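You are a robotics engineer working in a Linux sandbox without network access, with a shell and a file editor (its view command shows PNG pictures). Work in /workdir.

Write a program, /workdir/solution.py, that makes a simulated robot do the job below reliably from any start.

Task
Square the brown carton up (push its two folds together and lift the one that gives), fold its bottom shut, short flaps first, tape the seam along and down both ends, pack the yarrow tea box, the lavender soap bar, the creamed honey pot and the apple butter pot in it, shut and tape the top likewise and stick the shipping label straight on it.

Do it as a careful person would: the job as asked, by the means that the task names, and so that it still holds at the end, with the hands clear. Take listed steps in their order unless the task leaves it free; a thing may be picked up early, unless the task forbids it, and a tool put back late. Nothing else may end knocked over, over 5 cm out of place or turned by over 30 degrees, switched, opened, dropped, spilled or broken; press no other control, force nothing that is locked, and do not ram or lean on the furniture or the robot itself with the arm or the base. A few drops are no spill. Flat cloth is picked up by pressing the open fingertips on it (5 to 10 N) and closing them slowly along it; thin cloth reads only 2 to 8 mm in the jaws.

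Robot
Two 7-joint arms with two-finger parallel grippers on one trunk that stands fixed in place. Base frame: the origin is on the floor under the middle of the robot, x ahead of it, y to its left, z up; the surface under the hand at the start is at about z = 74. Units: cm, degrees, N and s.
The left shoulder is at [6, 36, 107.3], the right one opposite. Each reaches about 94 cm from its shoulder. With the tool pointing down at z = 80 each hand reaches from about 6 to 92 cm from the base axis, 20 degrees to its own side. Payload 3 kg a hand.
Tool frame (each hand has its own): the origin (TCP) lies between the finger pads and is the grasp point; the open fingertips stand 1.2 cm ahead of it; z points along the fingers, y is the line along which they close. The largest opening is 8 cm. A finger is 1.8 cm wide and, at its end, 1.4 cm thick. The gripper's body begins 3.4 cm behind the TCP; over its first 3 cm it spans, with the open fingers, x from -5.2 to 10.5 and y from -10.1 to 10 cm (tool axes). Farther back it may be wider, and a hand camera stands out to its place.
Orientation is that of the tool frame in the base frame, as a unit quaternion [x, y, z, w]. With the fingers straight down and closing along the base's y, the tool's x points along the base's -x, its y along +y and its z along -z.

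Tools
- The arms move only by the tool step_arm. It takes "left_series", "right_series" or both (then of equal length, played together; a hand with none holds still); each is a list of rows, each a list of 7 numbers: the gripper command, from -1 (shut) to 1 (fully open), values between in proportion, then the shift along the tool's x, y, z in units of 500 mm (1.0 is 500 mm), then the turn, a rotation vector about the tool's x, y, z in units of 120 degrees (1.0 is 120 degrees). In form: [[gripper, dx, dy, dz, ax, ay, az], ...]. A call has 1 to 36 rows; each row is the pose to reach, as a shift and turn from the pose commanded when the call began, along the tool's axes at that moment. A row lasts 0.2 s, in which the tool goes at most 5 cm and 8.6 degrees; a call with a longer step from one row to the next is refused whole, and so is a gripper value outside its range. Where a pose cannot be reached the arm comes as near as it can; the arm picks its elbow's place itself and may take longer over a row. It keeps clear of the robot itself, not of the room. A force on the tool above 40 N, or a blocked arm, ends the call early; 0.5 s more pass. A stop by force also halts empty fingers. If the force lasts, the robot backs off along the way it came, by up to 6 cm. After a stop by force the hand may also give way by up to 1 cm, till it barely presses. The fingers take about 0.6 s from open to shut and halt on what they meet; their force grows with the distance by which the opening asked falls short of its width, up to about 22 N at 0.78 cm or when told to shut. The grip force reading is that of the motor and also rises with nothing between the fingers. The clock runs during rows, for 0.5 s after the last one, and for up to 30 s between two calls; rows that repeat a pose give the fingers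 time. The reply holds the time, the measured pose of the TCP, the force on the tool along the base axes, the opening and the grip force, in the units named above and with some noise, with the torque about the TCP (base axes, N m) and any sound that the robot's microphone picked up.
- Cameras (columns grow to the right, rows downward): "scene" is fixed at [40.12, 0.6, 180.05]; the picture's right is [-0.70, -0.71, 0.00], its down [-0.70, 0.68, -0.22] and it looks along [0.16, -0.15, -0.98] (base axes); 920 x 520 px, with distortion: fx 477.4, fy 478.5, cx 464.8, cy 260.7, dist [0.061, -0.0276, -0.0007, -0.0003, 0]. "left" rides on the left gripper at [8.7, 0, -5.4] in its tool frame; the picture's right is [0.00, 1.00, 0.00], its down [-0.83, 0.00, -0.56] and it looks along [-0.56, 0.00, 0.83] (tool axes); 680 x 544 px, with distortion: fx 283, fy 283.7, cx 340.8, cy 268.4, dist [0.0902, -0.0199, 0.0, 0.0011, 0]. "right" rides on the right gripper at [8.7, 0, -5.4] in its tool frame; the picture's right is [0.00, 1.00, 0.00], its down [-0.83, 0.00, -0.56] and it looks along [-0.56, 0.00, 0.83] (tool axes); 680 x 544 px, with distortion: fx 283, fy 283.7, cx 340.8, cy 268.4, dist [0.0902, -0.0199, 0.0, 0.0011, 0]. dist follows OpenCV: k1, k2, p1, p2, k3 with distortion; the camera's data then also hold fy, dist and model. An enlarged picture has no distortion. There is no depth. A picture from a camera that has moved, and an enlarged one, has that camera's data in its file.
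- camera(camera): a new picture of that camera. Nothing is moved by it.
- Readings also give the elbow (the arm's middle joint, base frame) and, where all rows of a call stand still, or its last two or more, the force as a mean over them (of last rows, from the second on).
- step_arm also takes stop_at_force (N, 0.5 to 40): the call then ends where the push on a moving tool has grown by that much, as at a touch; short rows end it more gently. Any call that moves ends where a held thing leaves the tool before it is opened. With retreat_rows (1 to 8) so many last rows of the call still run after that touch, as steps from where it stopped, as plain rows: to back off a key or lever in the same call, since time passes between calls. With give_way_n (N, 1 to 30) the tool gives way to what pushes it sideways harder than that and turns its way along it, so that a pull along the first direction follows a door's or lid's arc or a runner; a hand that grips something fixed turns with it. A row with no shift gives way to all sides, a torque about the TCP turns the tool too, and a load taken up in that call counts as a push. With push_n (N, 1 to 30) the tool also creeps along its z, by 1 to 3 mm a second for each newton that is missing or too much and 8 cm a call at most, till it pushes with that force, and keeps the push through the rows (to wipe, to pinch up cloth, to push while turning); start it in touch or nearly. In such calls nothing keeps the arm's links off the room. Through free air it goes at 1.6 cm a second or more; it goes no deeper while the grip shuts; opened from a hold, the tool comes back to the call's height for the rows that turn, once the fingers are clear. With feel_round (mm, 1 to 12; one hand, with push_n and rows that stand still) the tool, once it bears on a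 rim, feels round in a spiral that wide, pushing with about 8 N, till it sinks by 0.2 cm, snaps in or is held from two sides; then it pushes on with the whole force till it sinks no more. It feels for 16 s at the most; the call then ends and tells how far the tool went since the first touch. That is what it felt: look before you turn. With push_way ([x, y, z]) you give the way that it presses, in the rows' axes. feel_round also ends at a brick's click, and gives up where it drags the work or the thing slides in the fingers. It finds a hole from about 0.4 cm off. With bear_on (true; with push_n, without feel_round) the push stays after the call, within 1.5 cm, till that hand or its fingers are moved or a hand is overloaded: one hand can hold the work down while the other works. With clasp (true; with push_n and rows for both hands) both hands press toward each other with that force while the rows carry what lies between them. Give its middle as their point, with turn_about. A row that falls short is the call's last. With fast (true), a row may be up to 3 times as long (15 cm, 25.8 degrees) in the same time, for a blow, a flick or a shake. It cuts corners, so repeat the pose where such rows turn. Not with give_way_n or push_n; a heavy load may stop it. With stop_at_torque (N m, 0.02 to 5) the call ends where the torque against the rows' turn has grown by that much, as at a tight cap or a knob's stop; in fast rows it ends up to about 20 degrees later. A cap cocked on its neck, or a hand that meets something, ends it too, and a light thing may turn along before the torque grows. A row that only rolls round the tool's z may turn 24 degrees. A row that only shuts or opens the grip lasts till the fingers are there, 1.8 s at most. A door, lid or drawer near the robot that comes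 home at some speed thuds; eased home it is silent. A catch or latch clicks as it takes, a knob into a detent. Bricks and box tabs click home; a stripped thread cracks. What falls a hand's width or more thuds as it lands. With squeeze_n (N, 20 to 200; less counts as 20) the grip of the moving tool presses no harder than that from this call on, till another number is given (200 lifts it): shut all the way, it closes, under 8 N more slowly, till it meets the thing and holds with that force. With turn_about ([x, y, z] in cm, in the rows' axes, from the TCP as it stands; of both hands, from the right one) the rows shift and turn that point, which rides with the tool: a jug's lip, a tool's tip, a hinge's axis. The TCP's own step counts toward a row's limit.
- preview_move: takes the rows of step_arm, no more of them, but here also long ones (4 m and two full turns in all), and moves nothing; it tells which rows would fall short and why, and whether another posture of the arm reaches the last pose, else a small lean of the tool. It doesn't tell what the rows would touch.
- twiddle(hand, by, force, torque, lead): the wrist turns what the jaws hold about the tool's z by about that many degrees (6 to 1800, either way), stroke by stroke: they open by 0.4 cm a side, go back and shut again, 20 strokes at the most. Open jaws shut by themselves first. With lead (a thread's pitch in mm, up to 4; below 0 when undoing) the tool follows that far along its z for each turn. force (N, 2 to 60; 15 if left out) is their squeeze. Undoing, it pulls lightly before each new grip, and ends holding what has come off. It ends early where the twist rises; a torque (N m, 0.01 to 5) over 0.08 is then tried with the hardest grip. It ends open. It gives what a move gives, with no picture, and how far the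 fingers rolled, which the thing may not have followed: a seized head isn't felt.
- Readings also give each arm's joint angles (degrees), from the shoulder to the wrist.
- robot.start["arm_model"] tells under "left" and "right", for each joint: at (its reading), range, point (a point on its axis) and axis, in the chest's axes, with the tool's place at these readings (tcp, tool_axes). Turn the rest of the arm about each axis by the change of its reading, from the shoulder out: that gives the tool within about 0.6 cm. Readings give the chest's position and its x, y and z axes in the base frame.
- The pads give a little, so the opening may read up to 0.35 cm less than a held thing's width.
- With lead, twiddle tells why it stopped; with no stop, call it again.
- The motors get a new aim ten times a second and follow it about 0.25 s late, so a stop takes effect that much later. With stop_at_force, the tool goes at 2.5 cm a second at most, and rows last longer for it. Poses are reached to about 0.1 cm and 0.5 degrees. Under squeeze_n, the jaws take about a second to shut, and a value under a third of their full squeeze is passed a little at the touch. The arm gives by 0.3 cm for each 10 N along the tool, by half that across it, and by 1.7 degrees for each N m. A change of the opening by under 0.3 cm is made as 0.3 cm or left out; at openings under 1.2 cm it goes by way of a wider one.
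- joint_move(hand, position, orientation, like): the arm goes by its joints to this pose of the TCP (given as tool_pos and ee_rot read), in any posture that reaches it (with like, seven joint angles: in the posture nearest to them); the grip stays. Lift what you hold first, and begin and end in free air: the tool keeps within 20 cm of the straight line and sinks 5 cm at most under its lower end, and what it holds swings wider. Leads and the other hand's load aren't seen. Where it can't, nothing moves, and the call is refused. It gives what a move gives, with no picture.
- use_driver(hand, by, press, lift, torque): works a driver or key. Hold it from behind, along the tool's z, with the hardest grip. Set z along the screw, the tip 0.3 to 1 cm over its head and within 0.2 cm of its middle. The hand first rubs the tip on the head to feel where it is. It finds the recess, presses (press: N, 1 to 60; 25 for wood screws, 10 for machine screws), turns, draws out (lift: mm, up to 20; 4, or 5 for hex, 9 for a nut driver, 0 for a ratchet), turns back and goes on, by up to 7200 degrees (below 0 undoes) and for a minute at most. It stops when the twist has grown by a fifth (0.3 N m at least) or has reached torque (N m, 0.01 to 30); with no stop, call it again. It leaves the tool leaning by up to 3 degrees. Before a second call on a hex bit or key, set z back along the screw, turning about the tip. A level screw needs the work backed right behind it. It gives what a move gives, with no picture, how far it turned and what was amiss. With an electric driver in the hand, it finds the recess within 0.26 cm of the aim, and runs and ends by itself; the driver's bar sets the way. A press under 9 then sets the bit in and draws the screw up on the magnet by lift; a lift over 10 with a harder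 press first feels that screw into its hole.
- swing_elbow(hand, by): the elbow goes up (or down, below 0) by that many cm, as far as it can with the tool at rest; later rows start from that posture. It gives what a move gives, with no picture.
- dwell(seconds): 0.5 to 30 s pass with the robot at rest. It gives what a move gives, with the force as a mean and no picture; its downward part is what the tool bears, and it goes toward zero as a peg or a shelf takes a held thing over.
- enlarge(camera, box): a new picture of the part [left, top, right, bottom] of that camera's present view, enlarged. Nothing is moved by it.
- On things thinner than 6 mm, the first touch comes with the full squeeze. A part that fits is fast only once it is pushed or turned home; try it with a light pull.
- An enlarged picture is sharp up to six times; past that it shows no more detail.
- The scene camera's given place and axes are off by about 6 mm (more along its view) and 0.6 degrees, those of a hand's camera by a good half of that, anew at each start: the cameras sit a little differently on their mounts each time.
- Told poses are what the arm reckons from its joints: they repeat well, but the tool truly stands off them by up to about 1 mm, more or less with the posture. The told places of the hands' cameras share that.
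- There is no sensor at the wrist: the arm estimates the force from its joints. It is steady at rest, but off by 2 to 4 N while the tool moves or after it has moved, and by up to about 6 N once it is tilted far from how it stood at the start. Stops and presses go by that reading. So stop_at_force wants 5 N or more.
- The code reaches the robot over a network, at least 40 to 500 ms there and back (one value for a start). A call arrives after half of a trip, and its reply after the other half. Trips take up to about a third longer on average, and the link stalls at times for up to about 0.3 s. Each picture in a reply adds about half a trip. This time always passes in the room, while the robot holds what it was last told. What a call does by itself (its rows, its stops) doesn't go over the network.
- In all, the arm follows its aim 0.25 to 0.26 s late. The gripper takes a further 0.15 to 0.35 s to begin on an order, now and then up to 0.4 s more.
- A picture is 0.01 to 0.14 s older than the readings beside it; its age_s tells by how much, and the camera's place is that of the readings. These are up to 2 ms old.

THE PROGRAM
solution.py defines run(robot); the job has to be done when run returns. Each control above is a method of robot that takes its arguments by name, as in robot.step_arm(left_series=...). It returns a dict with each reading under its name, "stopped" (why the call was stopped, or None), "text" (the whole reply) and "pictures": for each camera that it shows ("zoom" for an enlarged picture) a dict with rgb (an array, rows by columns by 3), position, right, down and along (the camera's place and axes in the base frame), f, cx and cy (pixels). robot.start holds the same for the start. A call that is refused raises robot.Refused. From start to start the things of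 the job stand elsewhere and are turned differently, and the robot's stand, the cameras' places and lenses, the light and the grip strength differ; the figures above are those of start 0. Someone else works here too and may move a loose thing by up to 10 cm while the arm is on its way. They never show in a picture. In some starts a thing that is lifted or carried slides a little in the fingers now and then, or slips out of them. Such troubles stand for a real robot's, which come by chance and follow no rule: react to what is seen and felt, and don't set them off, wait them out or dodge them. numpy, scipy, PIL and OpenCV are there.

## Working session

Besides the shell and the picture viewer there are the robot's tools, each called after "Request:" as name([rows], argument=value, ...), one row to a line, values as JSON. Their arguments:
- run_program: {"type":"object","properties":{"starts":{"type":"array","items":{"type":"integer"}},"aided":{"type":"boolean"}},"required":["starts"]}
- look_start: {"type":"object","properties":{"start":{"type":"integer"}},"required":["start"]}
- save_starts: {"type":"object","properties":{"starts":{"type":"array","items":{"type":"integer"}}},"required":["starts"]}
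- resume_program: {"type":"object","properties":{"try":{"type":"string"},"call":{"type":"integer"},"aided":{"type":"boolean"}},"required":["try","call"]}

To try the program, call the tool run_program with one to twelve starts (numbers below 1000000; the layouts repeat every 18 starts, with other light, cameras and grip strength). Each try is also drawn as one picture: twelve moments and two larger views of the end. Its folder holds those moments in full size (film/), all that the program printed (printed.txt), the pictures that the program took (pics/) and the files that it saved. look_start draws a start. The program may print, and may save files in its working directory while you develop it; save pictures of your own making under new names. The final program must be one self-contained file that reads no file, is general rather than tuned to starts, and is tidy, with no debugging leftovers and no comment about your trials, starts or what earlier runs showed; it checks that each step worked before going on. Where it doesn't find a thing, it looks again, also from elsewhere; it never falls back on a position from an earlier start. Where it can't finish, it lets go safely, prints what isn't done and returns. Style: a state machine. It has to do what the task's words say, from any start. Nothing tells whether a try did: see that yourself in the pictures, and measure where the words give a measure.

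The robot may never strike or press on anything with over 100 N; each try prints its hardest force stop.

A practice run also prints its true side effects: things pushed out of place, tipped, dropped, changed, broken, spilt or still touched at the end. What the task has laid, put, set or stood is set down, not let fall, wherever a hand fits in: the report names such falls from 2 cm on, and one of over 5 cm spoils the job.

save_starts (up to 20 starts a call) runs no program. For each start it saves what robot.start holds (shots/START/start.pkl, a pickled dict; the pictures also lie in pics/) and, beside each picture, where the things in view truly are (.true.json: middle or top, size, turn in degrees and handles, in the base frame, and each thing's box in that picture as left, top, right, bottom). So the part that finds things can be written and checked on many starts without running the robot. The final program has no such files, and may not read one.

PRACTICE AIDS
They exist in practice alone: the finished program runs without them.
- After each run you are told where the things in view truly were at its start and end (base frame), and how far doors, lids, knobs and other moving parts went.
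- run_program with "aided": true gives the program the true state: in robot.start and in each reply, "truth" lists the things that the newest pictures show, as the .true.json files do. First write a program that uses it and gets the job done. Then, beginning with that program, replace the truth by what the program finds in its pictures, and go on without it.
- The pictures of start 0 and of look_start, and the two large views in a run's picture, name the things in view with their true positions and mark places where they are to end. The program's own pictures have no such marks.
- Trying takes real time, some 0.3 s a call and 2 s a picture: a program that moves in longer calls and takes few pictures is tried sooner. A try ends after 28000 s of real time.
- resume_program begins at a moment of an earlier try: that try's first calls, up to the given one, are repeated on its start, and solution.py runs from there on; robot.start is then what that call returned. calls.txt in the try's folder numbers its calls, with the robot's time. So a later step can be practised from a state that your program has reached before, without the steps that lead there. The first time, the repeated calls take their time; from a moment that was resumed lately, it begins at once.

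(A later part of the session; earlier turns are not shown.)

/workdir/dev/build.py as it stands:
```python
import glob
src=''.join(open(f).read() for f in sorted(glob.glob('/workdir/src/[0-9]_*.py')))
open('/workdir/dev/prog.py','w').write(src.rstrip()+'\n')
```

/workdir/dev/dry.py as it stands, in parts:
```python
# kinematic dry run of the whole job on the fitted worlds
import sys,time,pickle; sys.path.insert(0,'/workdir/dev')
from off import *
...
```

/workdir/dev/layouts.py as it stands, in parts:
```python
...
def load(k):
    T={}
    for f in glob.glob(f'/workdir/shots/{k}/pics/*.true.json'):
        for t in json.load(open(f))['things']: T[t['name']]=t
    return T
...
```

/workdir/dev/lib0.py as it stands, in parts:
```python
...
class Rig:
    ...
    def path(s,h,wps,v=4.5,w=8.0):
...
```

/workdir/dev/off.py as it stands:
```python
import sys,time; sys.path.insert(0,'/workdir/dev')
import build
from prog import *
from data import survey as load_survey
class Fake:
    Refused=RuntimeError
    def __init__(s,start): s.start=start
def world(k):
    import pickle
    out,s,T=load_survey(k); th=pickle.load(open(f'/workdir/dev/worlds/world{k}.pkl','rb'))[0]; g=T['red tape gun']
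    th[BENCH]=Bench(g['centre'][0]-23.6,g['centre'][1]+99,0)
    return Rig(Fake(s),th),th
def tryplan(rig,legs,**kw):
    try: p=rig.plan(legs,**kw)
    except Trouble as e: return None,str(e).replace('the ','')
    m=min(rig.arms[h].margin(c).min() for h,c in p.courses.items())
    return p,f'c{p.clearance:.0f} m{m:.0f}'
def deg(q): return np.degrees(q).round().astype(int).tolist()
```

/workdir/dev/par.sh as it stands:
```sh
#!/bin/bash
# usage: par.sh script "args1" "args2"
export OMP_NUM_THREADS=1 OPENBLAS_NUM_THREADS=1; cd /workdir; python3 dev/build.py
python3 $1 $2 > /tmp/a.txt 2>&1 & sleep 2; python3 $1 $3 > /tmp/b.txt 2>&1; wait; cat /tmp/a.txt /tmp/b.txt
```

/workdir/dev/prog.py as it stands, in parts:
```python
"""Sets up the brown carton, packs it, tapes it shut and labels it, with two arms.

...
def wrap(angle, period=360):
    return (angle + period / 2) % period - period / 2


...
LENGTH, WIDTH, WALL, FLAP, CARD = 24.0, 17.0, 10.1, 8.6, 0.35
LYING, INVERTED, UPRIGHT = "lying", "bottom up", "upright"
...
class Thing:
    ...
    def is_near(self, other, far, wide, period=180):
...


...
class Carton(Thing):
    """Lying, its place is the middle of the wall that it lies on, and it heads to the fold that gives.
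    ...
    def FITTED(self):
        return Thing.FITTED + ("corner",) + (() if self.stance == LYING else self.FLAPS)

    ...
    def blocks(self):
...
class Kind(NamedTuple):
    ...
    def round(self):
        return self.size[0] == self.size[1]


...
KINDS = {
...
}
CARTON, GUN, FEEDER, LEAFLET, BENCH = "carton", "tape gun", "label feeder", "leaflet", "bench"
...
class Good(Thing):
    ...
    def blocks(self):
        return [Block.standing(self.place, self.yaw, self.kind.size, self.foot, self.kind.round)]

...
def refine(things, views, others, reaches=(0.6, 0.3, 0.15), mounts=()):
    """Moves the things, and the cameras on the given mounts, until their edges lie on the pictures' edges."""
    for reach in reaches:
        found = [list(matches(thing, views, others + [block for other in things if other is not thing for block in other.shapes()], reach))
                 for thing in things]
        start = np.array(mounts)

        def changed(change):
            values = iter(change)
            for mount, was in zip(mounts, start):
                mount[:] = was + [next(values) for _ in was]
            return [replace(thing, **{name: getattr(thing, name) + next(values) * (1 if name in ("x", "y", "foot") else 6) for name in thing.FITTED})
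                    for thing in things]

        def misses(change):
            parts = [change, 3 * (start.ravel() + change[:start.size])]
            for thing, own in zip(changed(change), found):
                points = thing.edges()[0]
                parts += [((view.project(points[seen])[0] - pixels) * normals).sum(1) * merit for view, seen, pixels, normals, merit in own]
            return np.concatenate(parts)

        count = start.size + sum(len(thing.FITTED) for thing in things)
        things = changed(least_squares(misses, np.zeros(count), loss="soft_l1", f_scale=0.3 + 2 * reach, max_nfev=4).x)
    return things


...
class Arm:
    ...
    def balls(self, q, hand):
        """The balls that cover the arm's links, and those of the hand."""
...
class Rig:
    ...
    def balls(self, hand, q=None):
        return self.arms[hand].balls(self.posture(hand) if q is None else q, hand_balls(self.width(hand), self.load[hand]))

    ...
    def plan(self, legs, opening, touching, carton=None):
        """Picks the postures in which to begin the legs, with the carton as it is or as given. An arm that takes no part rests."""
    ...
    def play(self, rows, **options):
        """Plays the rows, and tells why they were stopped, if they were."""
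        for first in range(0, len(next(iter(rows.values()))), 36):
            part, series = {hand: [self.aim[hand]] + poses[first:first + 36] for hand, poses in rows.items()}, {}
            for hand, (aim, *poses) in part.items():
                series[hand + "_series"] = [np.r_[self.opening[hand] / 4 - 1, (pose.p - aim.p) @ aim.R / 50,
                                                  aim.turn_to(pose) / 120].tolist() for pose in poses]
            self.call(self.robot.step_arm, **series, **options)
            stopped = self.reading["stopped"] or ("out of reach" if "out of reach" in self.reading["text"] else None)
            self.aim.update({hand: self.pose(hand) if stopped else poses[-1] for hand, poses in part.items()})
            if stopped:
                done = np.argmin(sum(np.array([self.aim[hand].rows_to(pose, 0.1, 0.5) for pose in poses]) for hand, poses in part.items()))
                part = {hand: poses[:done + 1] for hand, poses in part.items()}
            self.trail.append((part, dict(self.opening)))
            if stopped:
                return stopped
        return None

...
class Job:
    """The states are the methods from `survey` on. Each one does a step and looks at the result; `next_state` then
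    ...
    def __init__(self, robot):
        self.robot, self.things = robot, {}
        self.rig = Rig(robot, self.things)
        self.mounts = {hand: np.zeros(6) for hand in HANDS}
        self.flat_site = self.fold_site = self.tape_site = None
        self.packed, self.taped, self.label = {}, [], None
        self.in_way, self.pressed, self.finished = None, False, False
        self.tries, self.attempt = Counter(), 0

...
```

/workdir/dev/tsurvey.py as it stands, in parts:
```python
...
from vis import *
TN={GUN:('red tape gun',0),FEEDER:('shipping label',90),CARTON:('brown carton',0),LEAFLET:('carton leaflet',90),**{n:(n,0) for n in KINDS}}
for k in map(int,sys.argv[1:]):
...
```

```bash
cd /workdir
cat > dev/wrap.py <<'E'
import sys,time,pickle,os,json; sys.path.insert(0,'/workdir/dev')
import prog
from prog import *
def true_carton(T,g):
    walls=[np.array(t['centre']) for n,t in T.items() if n=='brown carton' or (n.startswith('brown carton') and n.endswith('wall'))]
    flaps=[t for n,t in T.items() if n.endswith('flap')]
    if len(walls)+len(flaps)<3: return None
    def parts(c):
        B=c.blocks(); return np.array([b.centre for b in B[::3]]),np.array([b.centre-b.axes[:,1]*FLAP/2-b.axes[:,2]*CARD/2 for i,b in enumerate(B) if i%3])
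    def mk(v): return replace(g,x=v[0],y=v[1],yaw=v[2],corner=v[3])
    def res(v):
        W,H=parts(mk(v)); near=lambda P,p:(P-p)[np.linalg.norm(P-p,axis=1).argmin()]
        return np.concatenate([near(W,w) for w in walls]+[near(H,np.array(f['pivot'])) for f in flaps]+[[.001*(v[3]-g.corner)]])
    corners=[g.corner]+([T[n]['now'] for n in('brown carton right wall',) if n in T] if g.stance==LYING else [])
    r=min((least_squares(res,[g.x+dx,g.y+dy,g.yaw,c]) for c in corners for dx,dy in((0,0),(6,0),(-6,0),(0,6),(0,-6))),key=lambda r:r.cost)
    if np.sqrt(2*r.cost/(len(walls)+len(flaps)))>.7: return None
    c=mk(r.x); H=parts(c)[1]
    if g.stance!=LYING:
        for f in flaps:
            i=np.linalg.norm(H-f['pivot'],axis=1).argmin()
            if i%2==0: c=replace(c,**{Carton.FLAPS[i//2]:f['now']})
    return c
def true_thing(n,T,g):
    if n==CARTON: return true_carton(T,g)
    t=T.get({GUN:'red tape gun',FEEDER:'shipping label'}.get(n,n))
    if t is None: return None
    y=t['yaw']+90*(n==FEEDER)
    if n in KINDS: return replace(g,x=t['centre'][0],y=t['centre'][1],yaw=g.yaw if KINDS[n].round else g.yaw+wrap(y-g.yaw,180),foot=t['foot_top_z'][0])
    return replace(g,x=t['centre'][0],y=t['centre'][1],yaw=y)
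def short(t):
    if t is None: return '-'
    return ' '.join(f'{getattr(t,n):.{1 if n in("x","y","yaw","foot") else 0}f}' for n in tuple(t.FITTED)+(('foot',) if type(t) is Good else ()))
class Spy:
    def __init__(s,robot,log): s.r=robot; s.log=log; s.n=0; s.start=robot.start; s.Refused=robot.Refused; s.pics=[]; s.T={}; s.t=0
    def __getattr__(s,name):
        f=getattr(s.r,name)
        def g(**k):
            s.n+=1; r=f(**k); s.t=r.get('t',s.t)
            if name=='camera':
                s.pics.append((k['camera'],dict(r['pictures'][k['camera']]))); s.T.update({t['name']:t for t in r.get('truth',[])})
            else:
                F=' '.join(f"{h[0]}F{np.round(r[h+'_ft_force']).astype(int).tolist()} w{r[h+'_width']:.2f}" for h in HANDS)
                heard=' '.join(l for l in r['text'].splitlines() if 'heard' in l)
                s.log(f"    #{s.n} t{s.t:.0f} {name} {''.join(h[0]+str(len(k.get(h+'_series',[]))) for h in HANDS if h+'_series' in k)}{k.get('hand','')} {F} {r['stopped'] or ''} {heard}"+(' REACH' if 'out of reach' in r['text'] else ''))
            return r
        return g
KEEP=('things','mounts','flat_site','fold_site','tape_site','packed','taped','label','in_way','pressed')
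class Dev(Job):
    HELP=False
    def views(s):
        s.robot.pics=[]; s.robot.T={}; v=Job.views(s); s.nl+=1
        pics=[(h,{**p,'rgb':cv2.imencode('.png',p['rgb'])[1]}) for h,p in s.robot.pics]
        s.rec=dict(pics=pics,T=dict(s.robot.T),balls=np.vstack([p for h in HANDS for p in s.rig.balls(h)]),things=dict(s.things),mounts={h:m.copy() for h,m in s.mounts.items()},state=s.now,call=s.robot.n)
        pickle.dump(s.rec,open(f'look_{s.nl:03d}.pkl','wb')); return v
    def look(s,*names):
        before=dict(s.things); t0=time.time(); lost=None; v=None
        try: v=Job.look(s,*names)
        except Lost as e: lost=e
        for n in s.things:
            if n in names or s.things[n]!=before[n]:
                tr=true_thing(n,s.robot.T,before[n]); seen=s.things[n]
                bad=tr is not None and (lost is not None or not seen.is_near(tr,.7,3) or any(abs(getattr(seen,a)-getattr(tr,a))>6 for a in seen.FITTED[3:]))
                s.log(f"  look {s.nl} {n[:6]} seen {short(seen)} | true {short(tr)} | {time.time()-t0:.0f}s"+(' LOST' if lost else '')+(' BAD' if bad else ''))
                if bad and s.HELP: s.things[n]=tr; lost=None
        if lost: raise lost
        return v or []
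    def approach(s,plan,*a):
        s.log(f'  plan c{plan.clearance:.1f} m{plan.margin:.0f}'); return Job.approach(s,plan,*a)
def run(robot,HELP=False,resume=None,stop_at=None):
    f=open('log.txt','w')
    def log(x): f.write(x+'\n'); f.flush()
    spy=Spy(robot,log); j=Dev(spy) if not resume else None
    if resume:
        st=pickle.load(open(resume,'rb')); spy.start={**st['start'],**st['reading']}; j=Dev(spy); spy.n=st['n']
        j.things.update(st['things'])
        for k in KEEP[1:]: setattr(j,k,st[k])
        j.rig.aim,j.rig.opening=st['aim'],st['opening']
    j.log=log; j.nl=0; j.HELP=HELP; j.now=''; t0=time.time()
    def wrap_state(name):
        fn=getattr(j,name)
        def g():
            j.now=name; log(f'{name} call {spy.n} t{spy.t:.0f} real {time.time()-t0:.0f}')
            if stop_at and stop_at(name,j): j.finished=True; return g
            keep=lambda d:{k:v for k,v in d.items() if k not in('pictures','truth')}
            pickle.dump({**{k:getattr(j,k) for k in KEEP},'start':keep(spy.start),'reading':keep(j.rig.reading),'aim':j.rig.aim,'opening':j.rig.opening,'n':spy.n},open(f'state_{spy.n}.pkl','wb'))
            if name=='survey' and resume: return None
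            try: return fn()
            except Trouble as e: log(f'  !! {type(e).__name__}: {e}'); raise
        g.__name__=name; setattr(j,name,g)
    for name in 'survey lay_out make_room open_up square stand spread fold_short fold_long tape turn pack stick press finish recover search'.split(): wrap_state(name)
    j.run(); log(f'end call {spy.n} t{spy.t:.0f} real {time.time()-t0:.0f}')
E
cat > solution.py <<'E'
import sys; sys.path.insert(0,'/workdir/dev')
import wrap
def run(robot): wrap.run(robot,HELP=True)
E
python3 dev/build.py; python3 -c "import solution"
```

```text
(no output)
```

Request:
run_program(starts=[0], aided=true)

```text
start 0: the program ran to its end; ended at 1150 s after 302 calls; force stops 1, the hardest at 56 N; side effects: none; picture: runs/052_start0/film.png
truly, at the start (base frame, cm): brown carton middle [56.9, -22.1, 74.2], turned -96.0 degrees; yarrow tea box middle [64.2, -1.1, 75.8], turned -124.0 degrees; brown carton inside top [52.4, -21.6, 82.8], turned -96.0 degrees; lavender soap bar middle [62.2, 12.0, 75.3], turned -72.0 degrees; creamed honey pot middle [52.8, 21.2, 76.0], turned 30.0 degrees; apple butter pot middle [45.0, -3.5, 76.0], turned 113.0 degrees; shipping label middle [77.0, 5.0, 81.5], turned -57.0 degrees; brown carton front bottom flap middle [47.5, -21.1, 74.2], turned to 0.0 degrees (shut 90.0, open 0.0); brown carton left bottom flap middle [48.3, -17.6, 74.9], turned to 0.0 degrees (shut 90.0, open 0.0); brown carton back bottom flap middle [45.7, -38.0, 75.2], turned to 0.0 degrees (shut 90.0, open 0.0); brown carton left wall middle [57.3, -18.6, 74.9], turned to 2.0 degrees (shut 90.0, open 0.0); brown carton back wall middle [55.0, -39.0, 75.2], turned to 178.0 degrees (shut 90.0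, open 0.0); label feeder middle [79.2, 6.4, 77.7], turned -57.0 degrees; brown carton left top flap middle [66.2, -19.6, 74.9], turned to 0.0 degrees (shut 90.0, open 0.0); brown carton front top flap middle [66.2, -23.2, 74.2], turned to 0.0 degrees (shut 90.0, open 0.0); brown carton back top flap middle [64.3, -40.0, 75.2], turned to 0.0 degrees (shut 90.0, open 0.0)
truly, at the end (base frame, cm): brown carton middle [50.0, -21.0, 79.2], turned 20.0 degrees; shipping label middle [52.1, -24.7, 84.5], turned -70.0 degrees; brown carton back top flap middle [55.1, -33.0, 84.3], turned to 89.9 degrees (shut 90.0, open 0.0); brown carton left top flap middle [45.8, -31.6, 83.9], turned to 90.1 degrees (shut 90.0, open 0.0); brown carton back wall middle [56.6, -37.1, 79.2], turned to 92.3 degrees (shut 90.0, open 0.0); brown carton right top flap middle [60.7, -26.5, 83.9], turned to 90.1 degrees (shut 90.0, open 0.0); brown carton front top flap middle [51.5, -25.1, 84.3], turned to 90.2 degrees (shut 90.0, open 0.0); brown carton left wall middle [41.9, -33.3, 79.2], turned to 87.7 degrees (shut 90.0, open 0.0); red tape gun middle [60.5, -69.4, 76.9], turned 12.0 degrees; brown carton right wall middle [64.7, -24.8, 79.2], turned to 87.7 degrees (shut 90.0, open 0.0)
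truly, parts that move: brown carton front bottom flap turns from 90 (shut) to 0 (open) degrees: 0 at the start, -121.9 to 90.3 on the way, 90 at the end; brown carton left bottom flap turns from 90 (shut) to 0 (open) degrees: 0 at the start, 0 to 153.9 on the way, 89.7 at the end; brown carton back bottom flap turns from 90 (shut) to 0 (open) degrees: 0 at the start, -123.3 to 90.3 on the way, 90 at the end; brown carton left wall turns from 90 (shut) to 0 (open) degrees: 2 at the start, 2 to 135 on the way, 87.7 at the end; brown carton back wall turns from 90 (shut) to 0 (open) degrees: 178 at the start, 45 to 178 on the way, 92.3 at the end; brown carton left top flap turns from 90 (shut) to 0 (open) degrees: 0 at the start, 0 to 149 on the way, 90.1 at the end; brown carton front top flap turns from 90 (shut) to 0 (open) degrees: 0 at the start, -119 to 90.3 on the way, 90.2 at the end; brown carton back top flap turns from 90 (shut) to 0 (open) degrees: 0 at the start, -120.7 to 90.3 on the way, 89.9 at the end
fold_long: the arm stopped: stopped in row 34 (left hand): the force on the tool passed its limit at 56 N (the readings are from after the stop); the commanded pose is now the measured one
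```

```bash
cd /workdir; ls; ls src dev; wc -l src/*; cat solution.py; ls runs/052_start0 | head -50
```

```text
dev
pics
runs
shots
solution.py
src
start0
dev:
__pycache__
bik.py
build.py
data.py
dry.py
fastik.py
kin.py
layouts.py
lib0.py
m0.jpg
m1.jpg
m2.jpg
mont.py
off.py
par.sh
prog.py
rect.py
t.jpg
t.png
t1.py
t2.jpg
t2.py
t3.py
t4.py
tsurvey.py
vis.py
worlds
wrap.py

src:
1_base.py
2_things.py
3_vision.py
4_arms.py
5_moves.py
6_job.py
  157 src/1_base.py
  230 src/2_things.py
  249 src/3_vision.py
  363 src/4_arms.py
  308 src/5_moves.py
  459 src/6_job.py
 1766 total
import sys; sys.path.insert(0,'/workdir/dev')
import wrap
def run(robot): wrap.run(robot,HELP=True)
calls.txt
film
film.png
log.txt
look_001.pkl
look_002.pkl
look_003.pkl
look_004.pkl
look_005.pkl
look_006.pkl
look_007.pkl
look_008.pkl
look_009.pkl
look_010.pkl
look_011.pkl
look_012.pkl
look_013.pkl
look_014.pkl
look_015.pkl
look_016.pkl
look_017.pkl
look_018.pkl
look_019.pkl
look_020.pkl
look_021.pkl
look_022.pkl
look_023.pkl
look_024.pkl
look_025.pkl
look_026.pkl
look_027.pkl
look_028.pkl
look_029.pkl
look_030.pkl
look_031.pkl
look_032.pkl
look_033.pkl
look_034.pkl
look_035.pkl
look_036.pkl
look_037.pkl
look_038.pkl
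look_039.pkl
look_040.pkl
look_041.pkl
look_042.pkl
look_043.pkl
look_044.pkl
look_045.pkl
look_046.pkl
```

```bash
cd /workdir; cat src/1_base.py src/2_things.py
```

```text
"""Sets up the brown carton, packs it, tapes it shut and labels it, with two arms.

The job is a state machine (class Job). Each state looks at the things it needs, works out the hands'
paths from what it saw, picks arm postures that keep clear of the room, moves, and checks the result.
Lengths are in cm, angles in degrees and forces in N, all in the robot's base frame.
"""
from collections import Counter
from dataclasses import dataclass, replace
from functools import lru_cache
from itertools import product
from typing import NamedTuple

import cv2
import numpy as np
from scipy.optimize import least_squares
from scipy.spatial.transform import Rotation

LEFT, RIGHT = HANDS = ("left", "right")
SIDE = {LEFT: 1, RIGHT: -1}
OTHER = {LEFT: RIGHT, RIGHT: LEFT}
X, Y, Z = np.eye(3)
TABLE = 74.0


class Trouble(Exception):
    """A step did not go as it should."""


class Blocked(Trouble):
    """A thing stands where a hand has to go."""

    def __init__(self, name):
        super().__init__(f"the {name} is in the way")
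        self.name = name


class Moved(Trouble):
    """A thing is no longer where the move was planned for."""


class Lost(Trouble):
    """A thing is not in sight where it ought to be."""


# ------------------------------------------------------------------------------------------ geometry

def sin(degrees):
    return np.sin(np.radians(degrees))


def cos(degrees):
    return np.cos(np.radians(degrees))


def wrap(angle, period=360):
    return (angle + period / 2) % period - period / 2


def unit(v):
    return v / np.linalg.norm(v, axis=-1, keepdims=True)


def heading(yaw):
    return np.array([cos(yaw), sin(yaw), 0.0])


def yaw_of(v):
    return float(np.degrees(np.arctan2(v[1], v[0])))


def turn(axis, degrees):
    return Rotation.from_rotvec(axis * np.radians(degrees)).as_matrix()


def frame(z, x=None, y=None):
    """The axes, as columns, with this z and with x or y as near as can be to the given one."""
    z = unit(z)
    x = np.cross(y, z) if x is None else x - z * (x @ z)
    return np.column_stack([unit(x), np.cross(z, unit(x)), z])


def steps(first, last, size):
    """Even steps of at most this size, both ends included."""
    return np.linspace(first, last, int(np.ceil(abs(last - first) / size)) + 1)


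class Pose(NamedTuple):
    p: np.ndarray
    R: np.ndarray

    @staticmethod
    def placing(tool_point, at, R):
        """The pose with these axes that brings a point of the tool to a place."""
        return Pose(at - R @ tool_point, R)

    def moved(self, shift):
        return Pose(self.p + shift, self.R)

    def raised(self, height):
        return self.moved(height * Z)

    def turn_to(self, other):
        return Rotation.from_matrix(self.R.T @ other.R).as_rotvec(degrees=True)

    def rows_to(self, other, step, swing):
        far, wide = np.linalg.norm(other.p - self.p), np.linalg.norm(self.turn_to(other))
        return max(1, int(np.ceil(max(far / step, wide / swing))))

    def toward(self, other, share):
        swung = Rotation.from_rotvec(self.turn_to(other) * share, degrees=True).as_matrix()
        return Pose(self.p + (other.p - self.p) * share, self.R @ swung)


@lru_cache
def outline(half, round):
    """Points along the edges of a block of this half size, and the way the edge runs at each."""
    if round:
        rim = np.array([heading(yaw) for yaw in steps(0, 360, 40 / half[0])[1:]])
        return np.vstack([rim * half[0] + end * half[2] * Z for end in (1, -1)]), np.vstack([np.cross(Z, rim)] * 2)
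    edges = [(np.roll([along, one * half[i - 2], two * half[i - 1]], i), np.eye(3)[i])
             for i in range(3) if half[i] > 0.6 for one, two in product((1, -1), repeat=2)
             for along in steps(0.4 - half[i], half[i] - 0.4, 0.9)]
    return tuple(map(np.array, zip(*edges)))


class Block(NamedTuple):
    """A cuboid, or a cylinder round its third axis."""
    centre: np.ndarray
    axes: np.ndarray
    half: np.ndarray
    round: bool = False

    @staticmethod
    def standing(place, yaw, size, foot=TABLE, round=False):
        return Block(np.array([place[0], place[1], foot + size[2] / 2]), turn(Z, yaw), np.array(size) / 2, round)

    def edges(self):
        points, ways = outline(tuple(self.half.round(3)), self.round)
        return self.centre + points @ self.axes.T, ways @ self.axes.T

    def distance(self, points):
        """How far the points are outside the block; below zero inside."""
        local = (points - self.centre) @ self.axes
        over = np.abs(local) - self.half
        if self.round:
            over = np.stack([np.hypot(local[..., 0], local[..., 1]) - self.half[0], over[..., 2]], -1)
        return np.linalg.norm(np.maximum(over, 0), axis=-1) + np.minimum(over.max(-1), 0)

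    def hides(self, eye, points):
        """Which of the points lie behind the block, seen from the eye."""
        half = self.half * ([0.85, 0.85, 1] if self.round else 1) - 0.03
        start, rays = (eye - self.centre) @ self.axes, (points - eye) @ self.axes + 1e-9
        one, two = (-half - start) / rays, (half - start) / rays
        enter, leave = np.minimum(one, two).max(1), np.maximum(one, two).min(1)
        return (enter < leave) & (enter < 1) & (leave > 0)


# -------------------------------------------------------------------------------- shapes of the things

LENGTH, WIDTH, WALL, FLAP, CARD = 24.0, 17.0, 10.1, 8.6, 0.35
LYING, INVERTED, UPRIGHT = "lying", "bottom up", "upright"


@dataclass(frozen=True)
class Thing:
    x: float
    y: float
    yaw: float
    FITTED = ("x", "y", "yaw")
    PLAIN = 0.5  # the mean merit of its edges in a picture that shows it

    @property
    def place(self):
        return np.array([self.x, self.y, 0.0])

    @property
    def ahead(self):
        return heading(self.yaw)

    @property
    def aside(self):
        return heading(self.yaw + 90)

    def at(self, ahead, aside, z):
        return self.place + ahead * self.ahead + aside * self.aside + z * Z

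    def spots(self, aheads, asides, z):
        return np.array([self.at(ahead, aside, z) for ahead, aside in product(aheads, asides)])

    def shapes(self):
        """The blocks whose edges show in a picture."""
        return self.blocks()

    def variants(self, name):
        return [self]

    def edges(self):
        return tuple(map(np.vstack, zip(*(block.edges() for block in self.shapes()))))

    def toward(self, goal, share):
        return replace(self, **{name: getattr(self, name) + share * (getattr(goal, name) - getattr(self, name))
                                for name in ("x", "y", "yaw")})

    def way_to(self, goal, step=1.5, swing=4):
        count = max(np.linalg.norm(goal.place - self.place) / step, abs(goal.yaw - self.yaw) / swing, 1)
        return [self.toward(goal, share) for share in steps(0, 1, 1 / count)]

    def put(self, place, **changes):
        return replace(self, x=place[0], y=place[1], **changes)

    def gap_to(self, other):
        points = self.edges()[0]
        return min(block.distance(points).min() for block in other.blocks())

    def is_near(self, other, far, wide, period=180):
        return np.linalg.norm(self.place - other.place) < far and abs(wrap(self.yaw - other.yaw, period)) < wide


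@dataclass(frozen=True)
class Carton(Thing):
    """Lying, its place is the middle of the wall that it lies on, and it heads to the fold that gives.
    Standing, its place is its middle, and it heads along the seam, away from the robot.
    The four upper flaps are at 0 in line with their walls and at 90 when shut."""
    stance: str = LYING
    corner: float = 2.0
    right: float = 0.0
    far: float = 0.0
    left: float = 0.0
    near: float = 0.0
    FLAPS, PLAIN = ("right", "far", "left", "near"), 0.33

    @property
    def FITTED(self):
        return Thing.FITTED + ("corner",) + (() if self.stance == LYING else self.FLAPS)

    def variants(self, name):
        """The carton with one of its angles at each value that it can have."""
        first, last, step = (-105, 111, 6) if name != "corner" else (2, 122, 4) if self.stance == LYING else (75, 105, 5)
        return [replace(self, **{name: angle}) for angle in steps(first, last, step)]

    def tint(self):
        return "brown", np.array([block.centre for block in self.blocks()])

    @property
    def rim(self):
        return TABLE + WALL + (FLAP if self.stance == INVERTED else CARD - 0.05)

    def blocks(self):
        one, two, up = (self.ahead, Z, -self.aside) if self.stance == LYING else (self.ahead, self.aside, Z)
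        long, short = LENGTH * one, WIDTH * (cos(self.corner) * one + sin(self.corner) * two)
        first = self.at(0, 0, TABLE + CARD) if self.stance == LYING else self.at(0, 0, self.rim - WALL / 2) - short / 2
        folds = first - long / 2 + np.array([0 * long, long, long + short, short])
        panels = []
        for i, angle in enumerate((self.right, self.far, self.left, self.near)):
            span = folds[(i + 1) % 4] - folds[i]
            along, half, high = unit(span), np.linalg.norm(span) / 2, WALL / 2 - CARD * (i % 2)
            out = np.cross(along, up)
            middle = folds[i] + span / 2 + out * CARD / 2
            panels.append(Block(middle, np.column_stack([along, up, out]), np.array([half, WALL / 2, CARD / 2])))
            for end, bend in ((1, angle), (-1, 90 * (self.stance == UPRIGHT))):
                way = end * up * cos(bend) - out * sin(bend)
                face = end * up * sin(bend) + out * cos(bend)
                hinge = middle + end * high * up - out * CARD / 2
                panels.append(Block(hinge + way * FLAP / 2 + face * CARD / 2, np.column_stack([along, way, face]),
                                    np.array([half - 0.35, FLAP / 2, CARD / 2])))
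        return panels


class Kind(NamedTuple):
    """One of the goods: its looks, how it is held, and its place in the carton."""
    size: tuple
    colour: str
    depth: float        # of the grasp under its top
    off_centre: float   # of the grasp, toward the hand's camera
    lean: float         # of the hand, which keeps its camera off the carton's wall
    aside: float        # of its place from the carton's middle
    rests_on: str = ""

    @property
    def round(self):
        return self.size[0] == self.size[1]


TEA, SOAP, HONEY, APPLE = "yarrow tea box", "lavender soap bar", "creamed honey pot", "apple butter pot"
KINDS = {
    TEA: Kind((9.5, 5.2, 3.6), "green", 0.8, 3.0, 15, 3.3),
    SOAP: Kind((8.0, 5.0, 2.6), "purple", 0.7, 2.3, 15, 3.5, TEA),
    HONEY: Kind((5.4, 5.4, 4.1), "light", 0.5, 0.0, 19, -5.0),
    APPLE: Kind((5.4, 5.4, 4.1), "red", 0.8, 0.0, 19, -5.0, HONEY),
}
CARTON, GUN, FEEDER, LEAFLET, BENCH = "carton", "tape gun", "label feeder", "leaflet", "bench"


@dataclass(frozen=True)
class Good(Thing):
    name: str
    foot: float = TABLE

    @property
    def kind(self):
        return KINDS[self.name]

    @property
    def top(self):
        return self.foot + self.kind.size[2]

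    def blocks(self):
        return [Block.standing(self.place, self.yaw, self.kind.size, self.foot, self.kind.round)]

    def shapes(self):
        length, width, _ = self.kind.size
        if self.kind.round:
            return [Block.standing(self.place, 0, (length, width, 0.1), self.top - 0.1, True)]
        return self.blocks() + [Block.standing(self.place, self.yaw, (length, 0.72 * width, 0.1), self.top - 0.05)]

    def tint(self):
        if self.kind.round:
            return self.kind.colour, np.array([self.at(0, 0, self.top) + 2.2 * heading(yaw) for yaw in range(0, 360, 45)])
        return self.kind.colour, self.spots((-3, -1, 1, 3), np.array([-0.44, 0.44]) * self.kind.size[1], self.top)


class HeldGood(Good):
    FITTED = Good.FITTED + ("foot",)


@dataclass(frozen=True)
class Label(Thing):
    """Heads from its barcode end, which hangs over the feeder's edge, to its other end."""
    z: float = TABLE + 7.5
    LENGTH, WIDTH = 11.4, 7.6

    def blocks(self):
        return [Block.standing(self.place, self.yaw, (self.LENGTH, self.WIDTH, 0.1), self.z - 0.1)]

    def tint(self):
        return "white", self.spots((-4.5, -1.5, 1.5, 4.5), (-3.3, 3.3), self.z)


@dataclass(frozen=True)
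class Feeder(Label):
    """The feeder with the label on it; its place is the label's."""

    def blocks(self):
        return super().blocks() + [Block.standing(self.at(2.6, 0, 0), self.yaw, (11.8, 12.0, 7.4))]


@dataclass(frozen=True)
class Gun(Thing):
    """Lies on its side and heads from its handle to its roller."""
    AXIS, PLAIN = TABLE + 2.9, 0.42

    def blocks(self):
        return [Block.standing(self.at(-8.9, -1.7, 0), self.yaw, (13.0, 2.0, 3.0), self.AXIS - 1.5),
                Block.standing(self.at(3.5, 0.85, 0), self.yaw, (10.9, 10.9, 4.8), self.AXIS - 2.4, True),
                Block.standing(self.at(14.0, -4.9, 0), self.yaw, (2.4, 2.4, 5.2), self.AXIS - 2.6, True)]

    def shapes(self):
        return self.blocks() + [Block.standing(self.at(3.5, 0.85, 0), self.yaw, (7.6, 7.6, 0.1), self.AXIS + 2.35, True)]

    def tint(self):
        return "red", np.vstack([self.spots((-14, -11, -8, -5), [-1.7], self.AXIS + 1.5),
                                 self.spots((1.8, 5.2), (-0.9, 2.6), self.AXIS + 2.4)])


@dataclass(frozen=True)
class Leaflet(Thing):
    """Leans back from the middle of its foot, the way it heads."""
    WIDTH, SLOPE, LEAN = 42.0, 30.3, 29.2

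    def blocks(self):
        way = cos(self.LEAN) * Z + sin(self.LEAN) * self.ahead
        return [Block(self.at(0, 0, TABLE) + way * self.SLOPE / 2, np.column_stack([self.aside, way, np.cross(self.aside, way)]),
                      np.array([self.WIDTH / 2, self.SLOPE / 2, 0.1]))]

    def tint(self):
        return "white", self.spots([1.5 * sin(self.LEAN)], steps(-19, 19, 4), TABLE + 1.5 * cos(self.LEAN))


@dataclass(frozen=True)
class Bench(Thing):
    """Its place is the left end of its front edge. The strip at its back holds stores and is kept clear of."""

    def blocks(self):
        return [Block.standing(self.at(30, -50, 0), self.yaw, (200, 300, 20), TABLE - 20.5),
                Block.standing(self.at(70, -50, 0), self.yaw, (30, 300, 18))]
```

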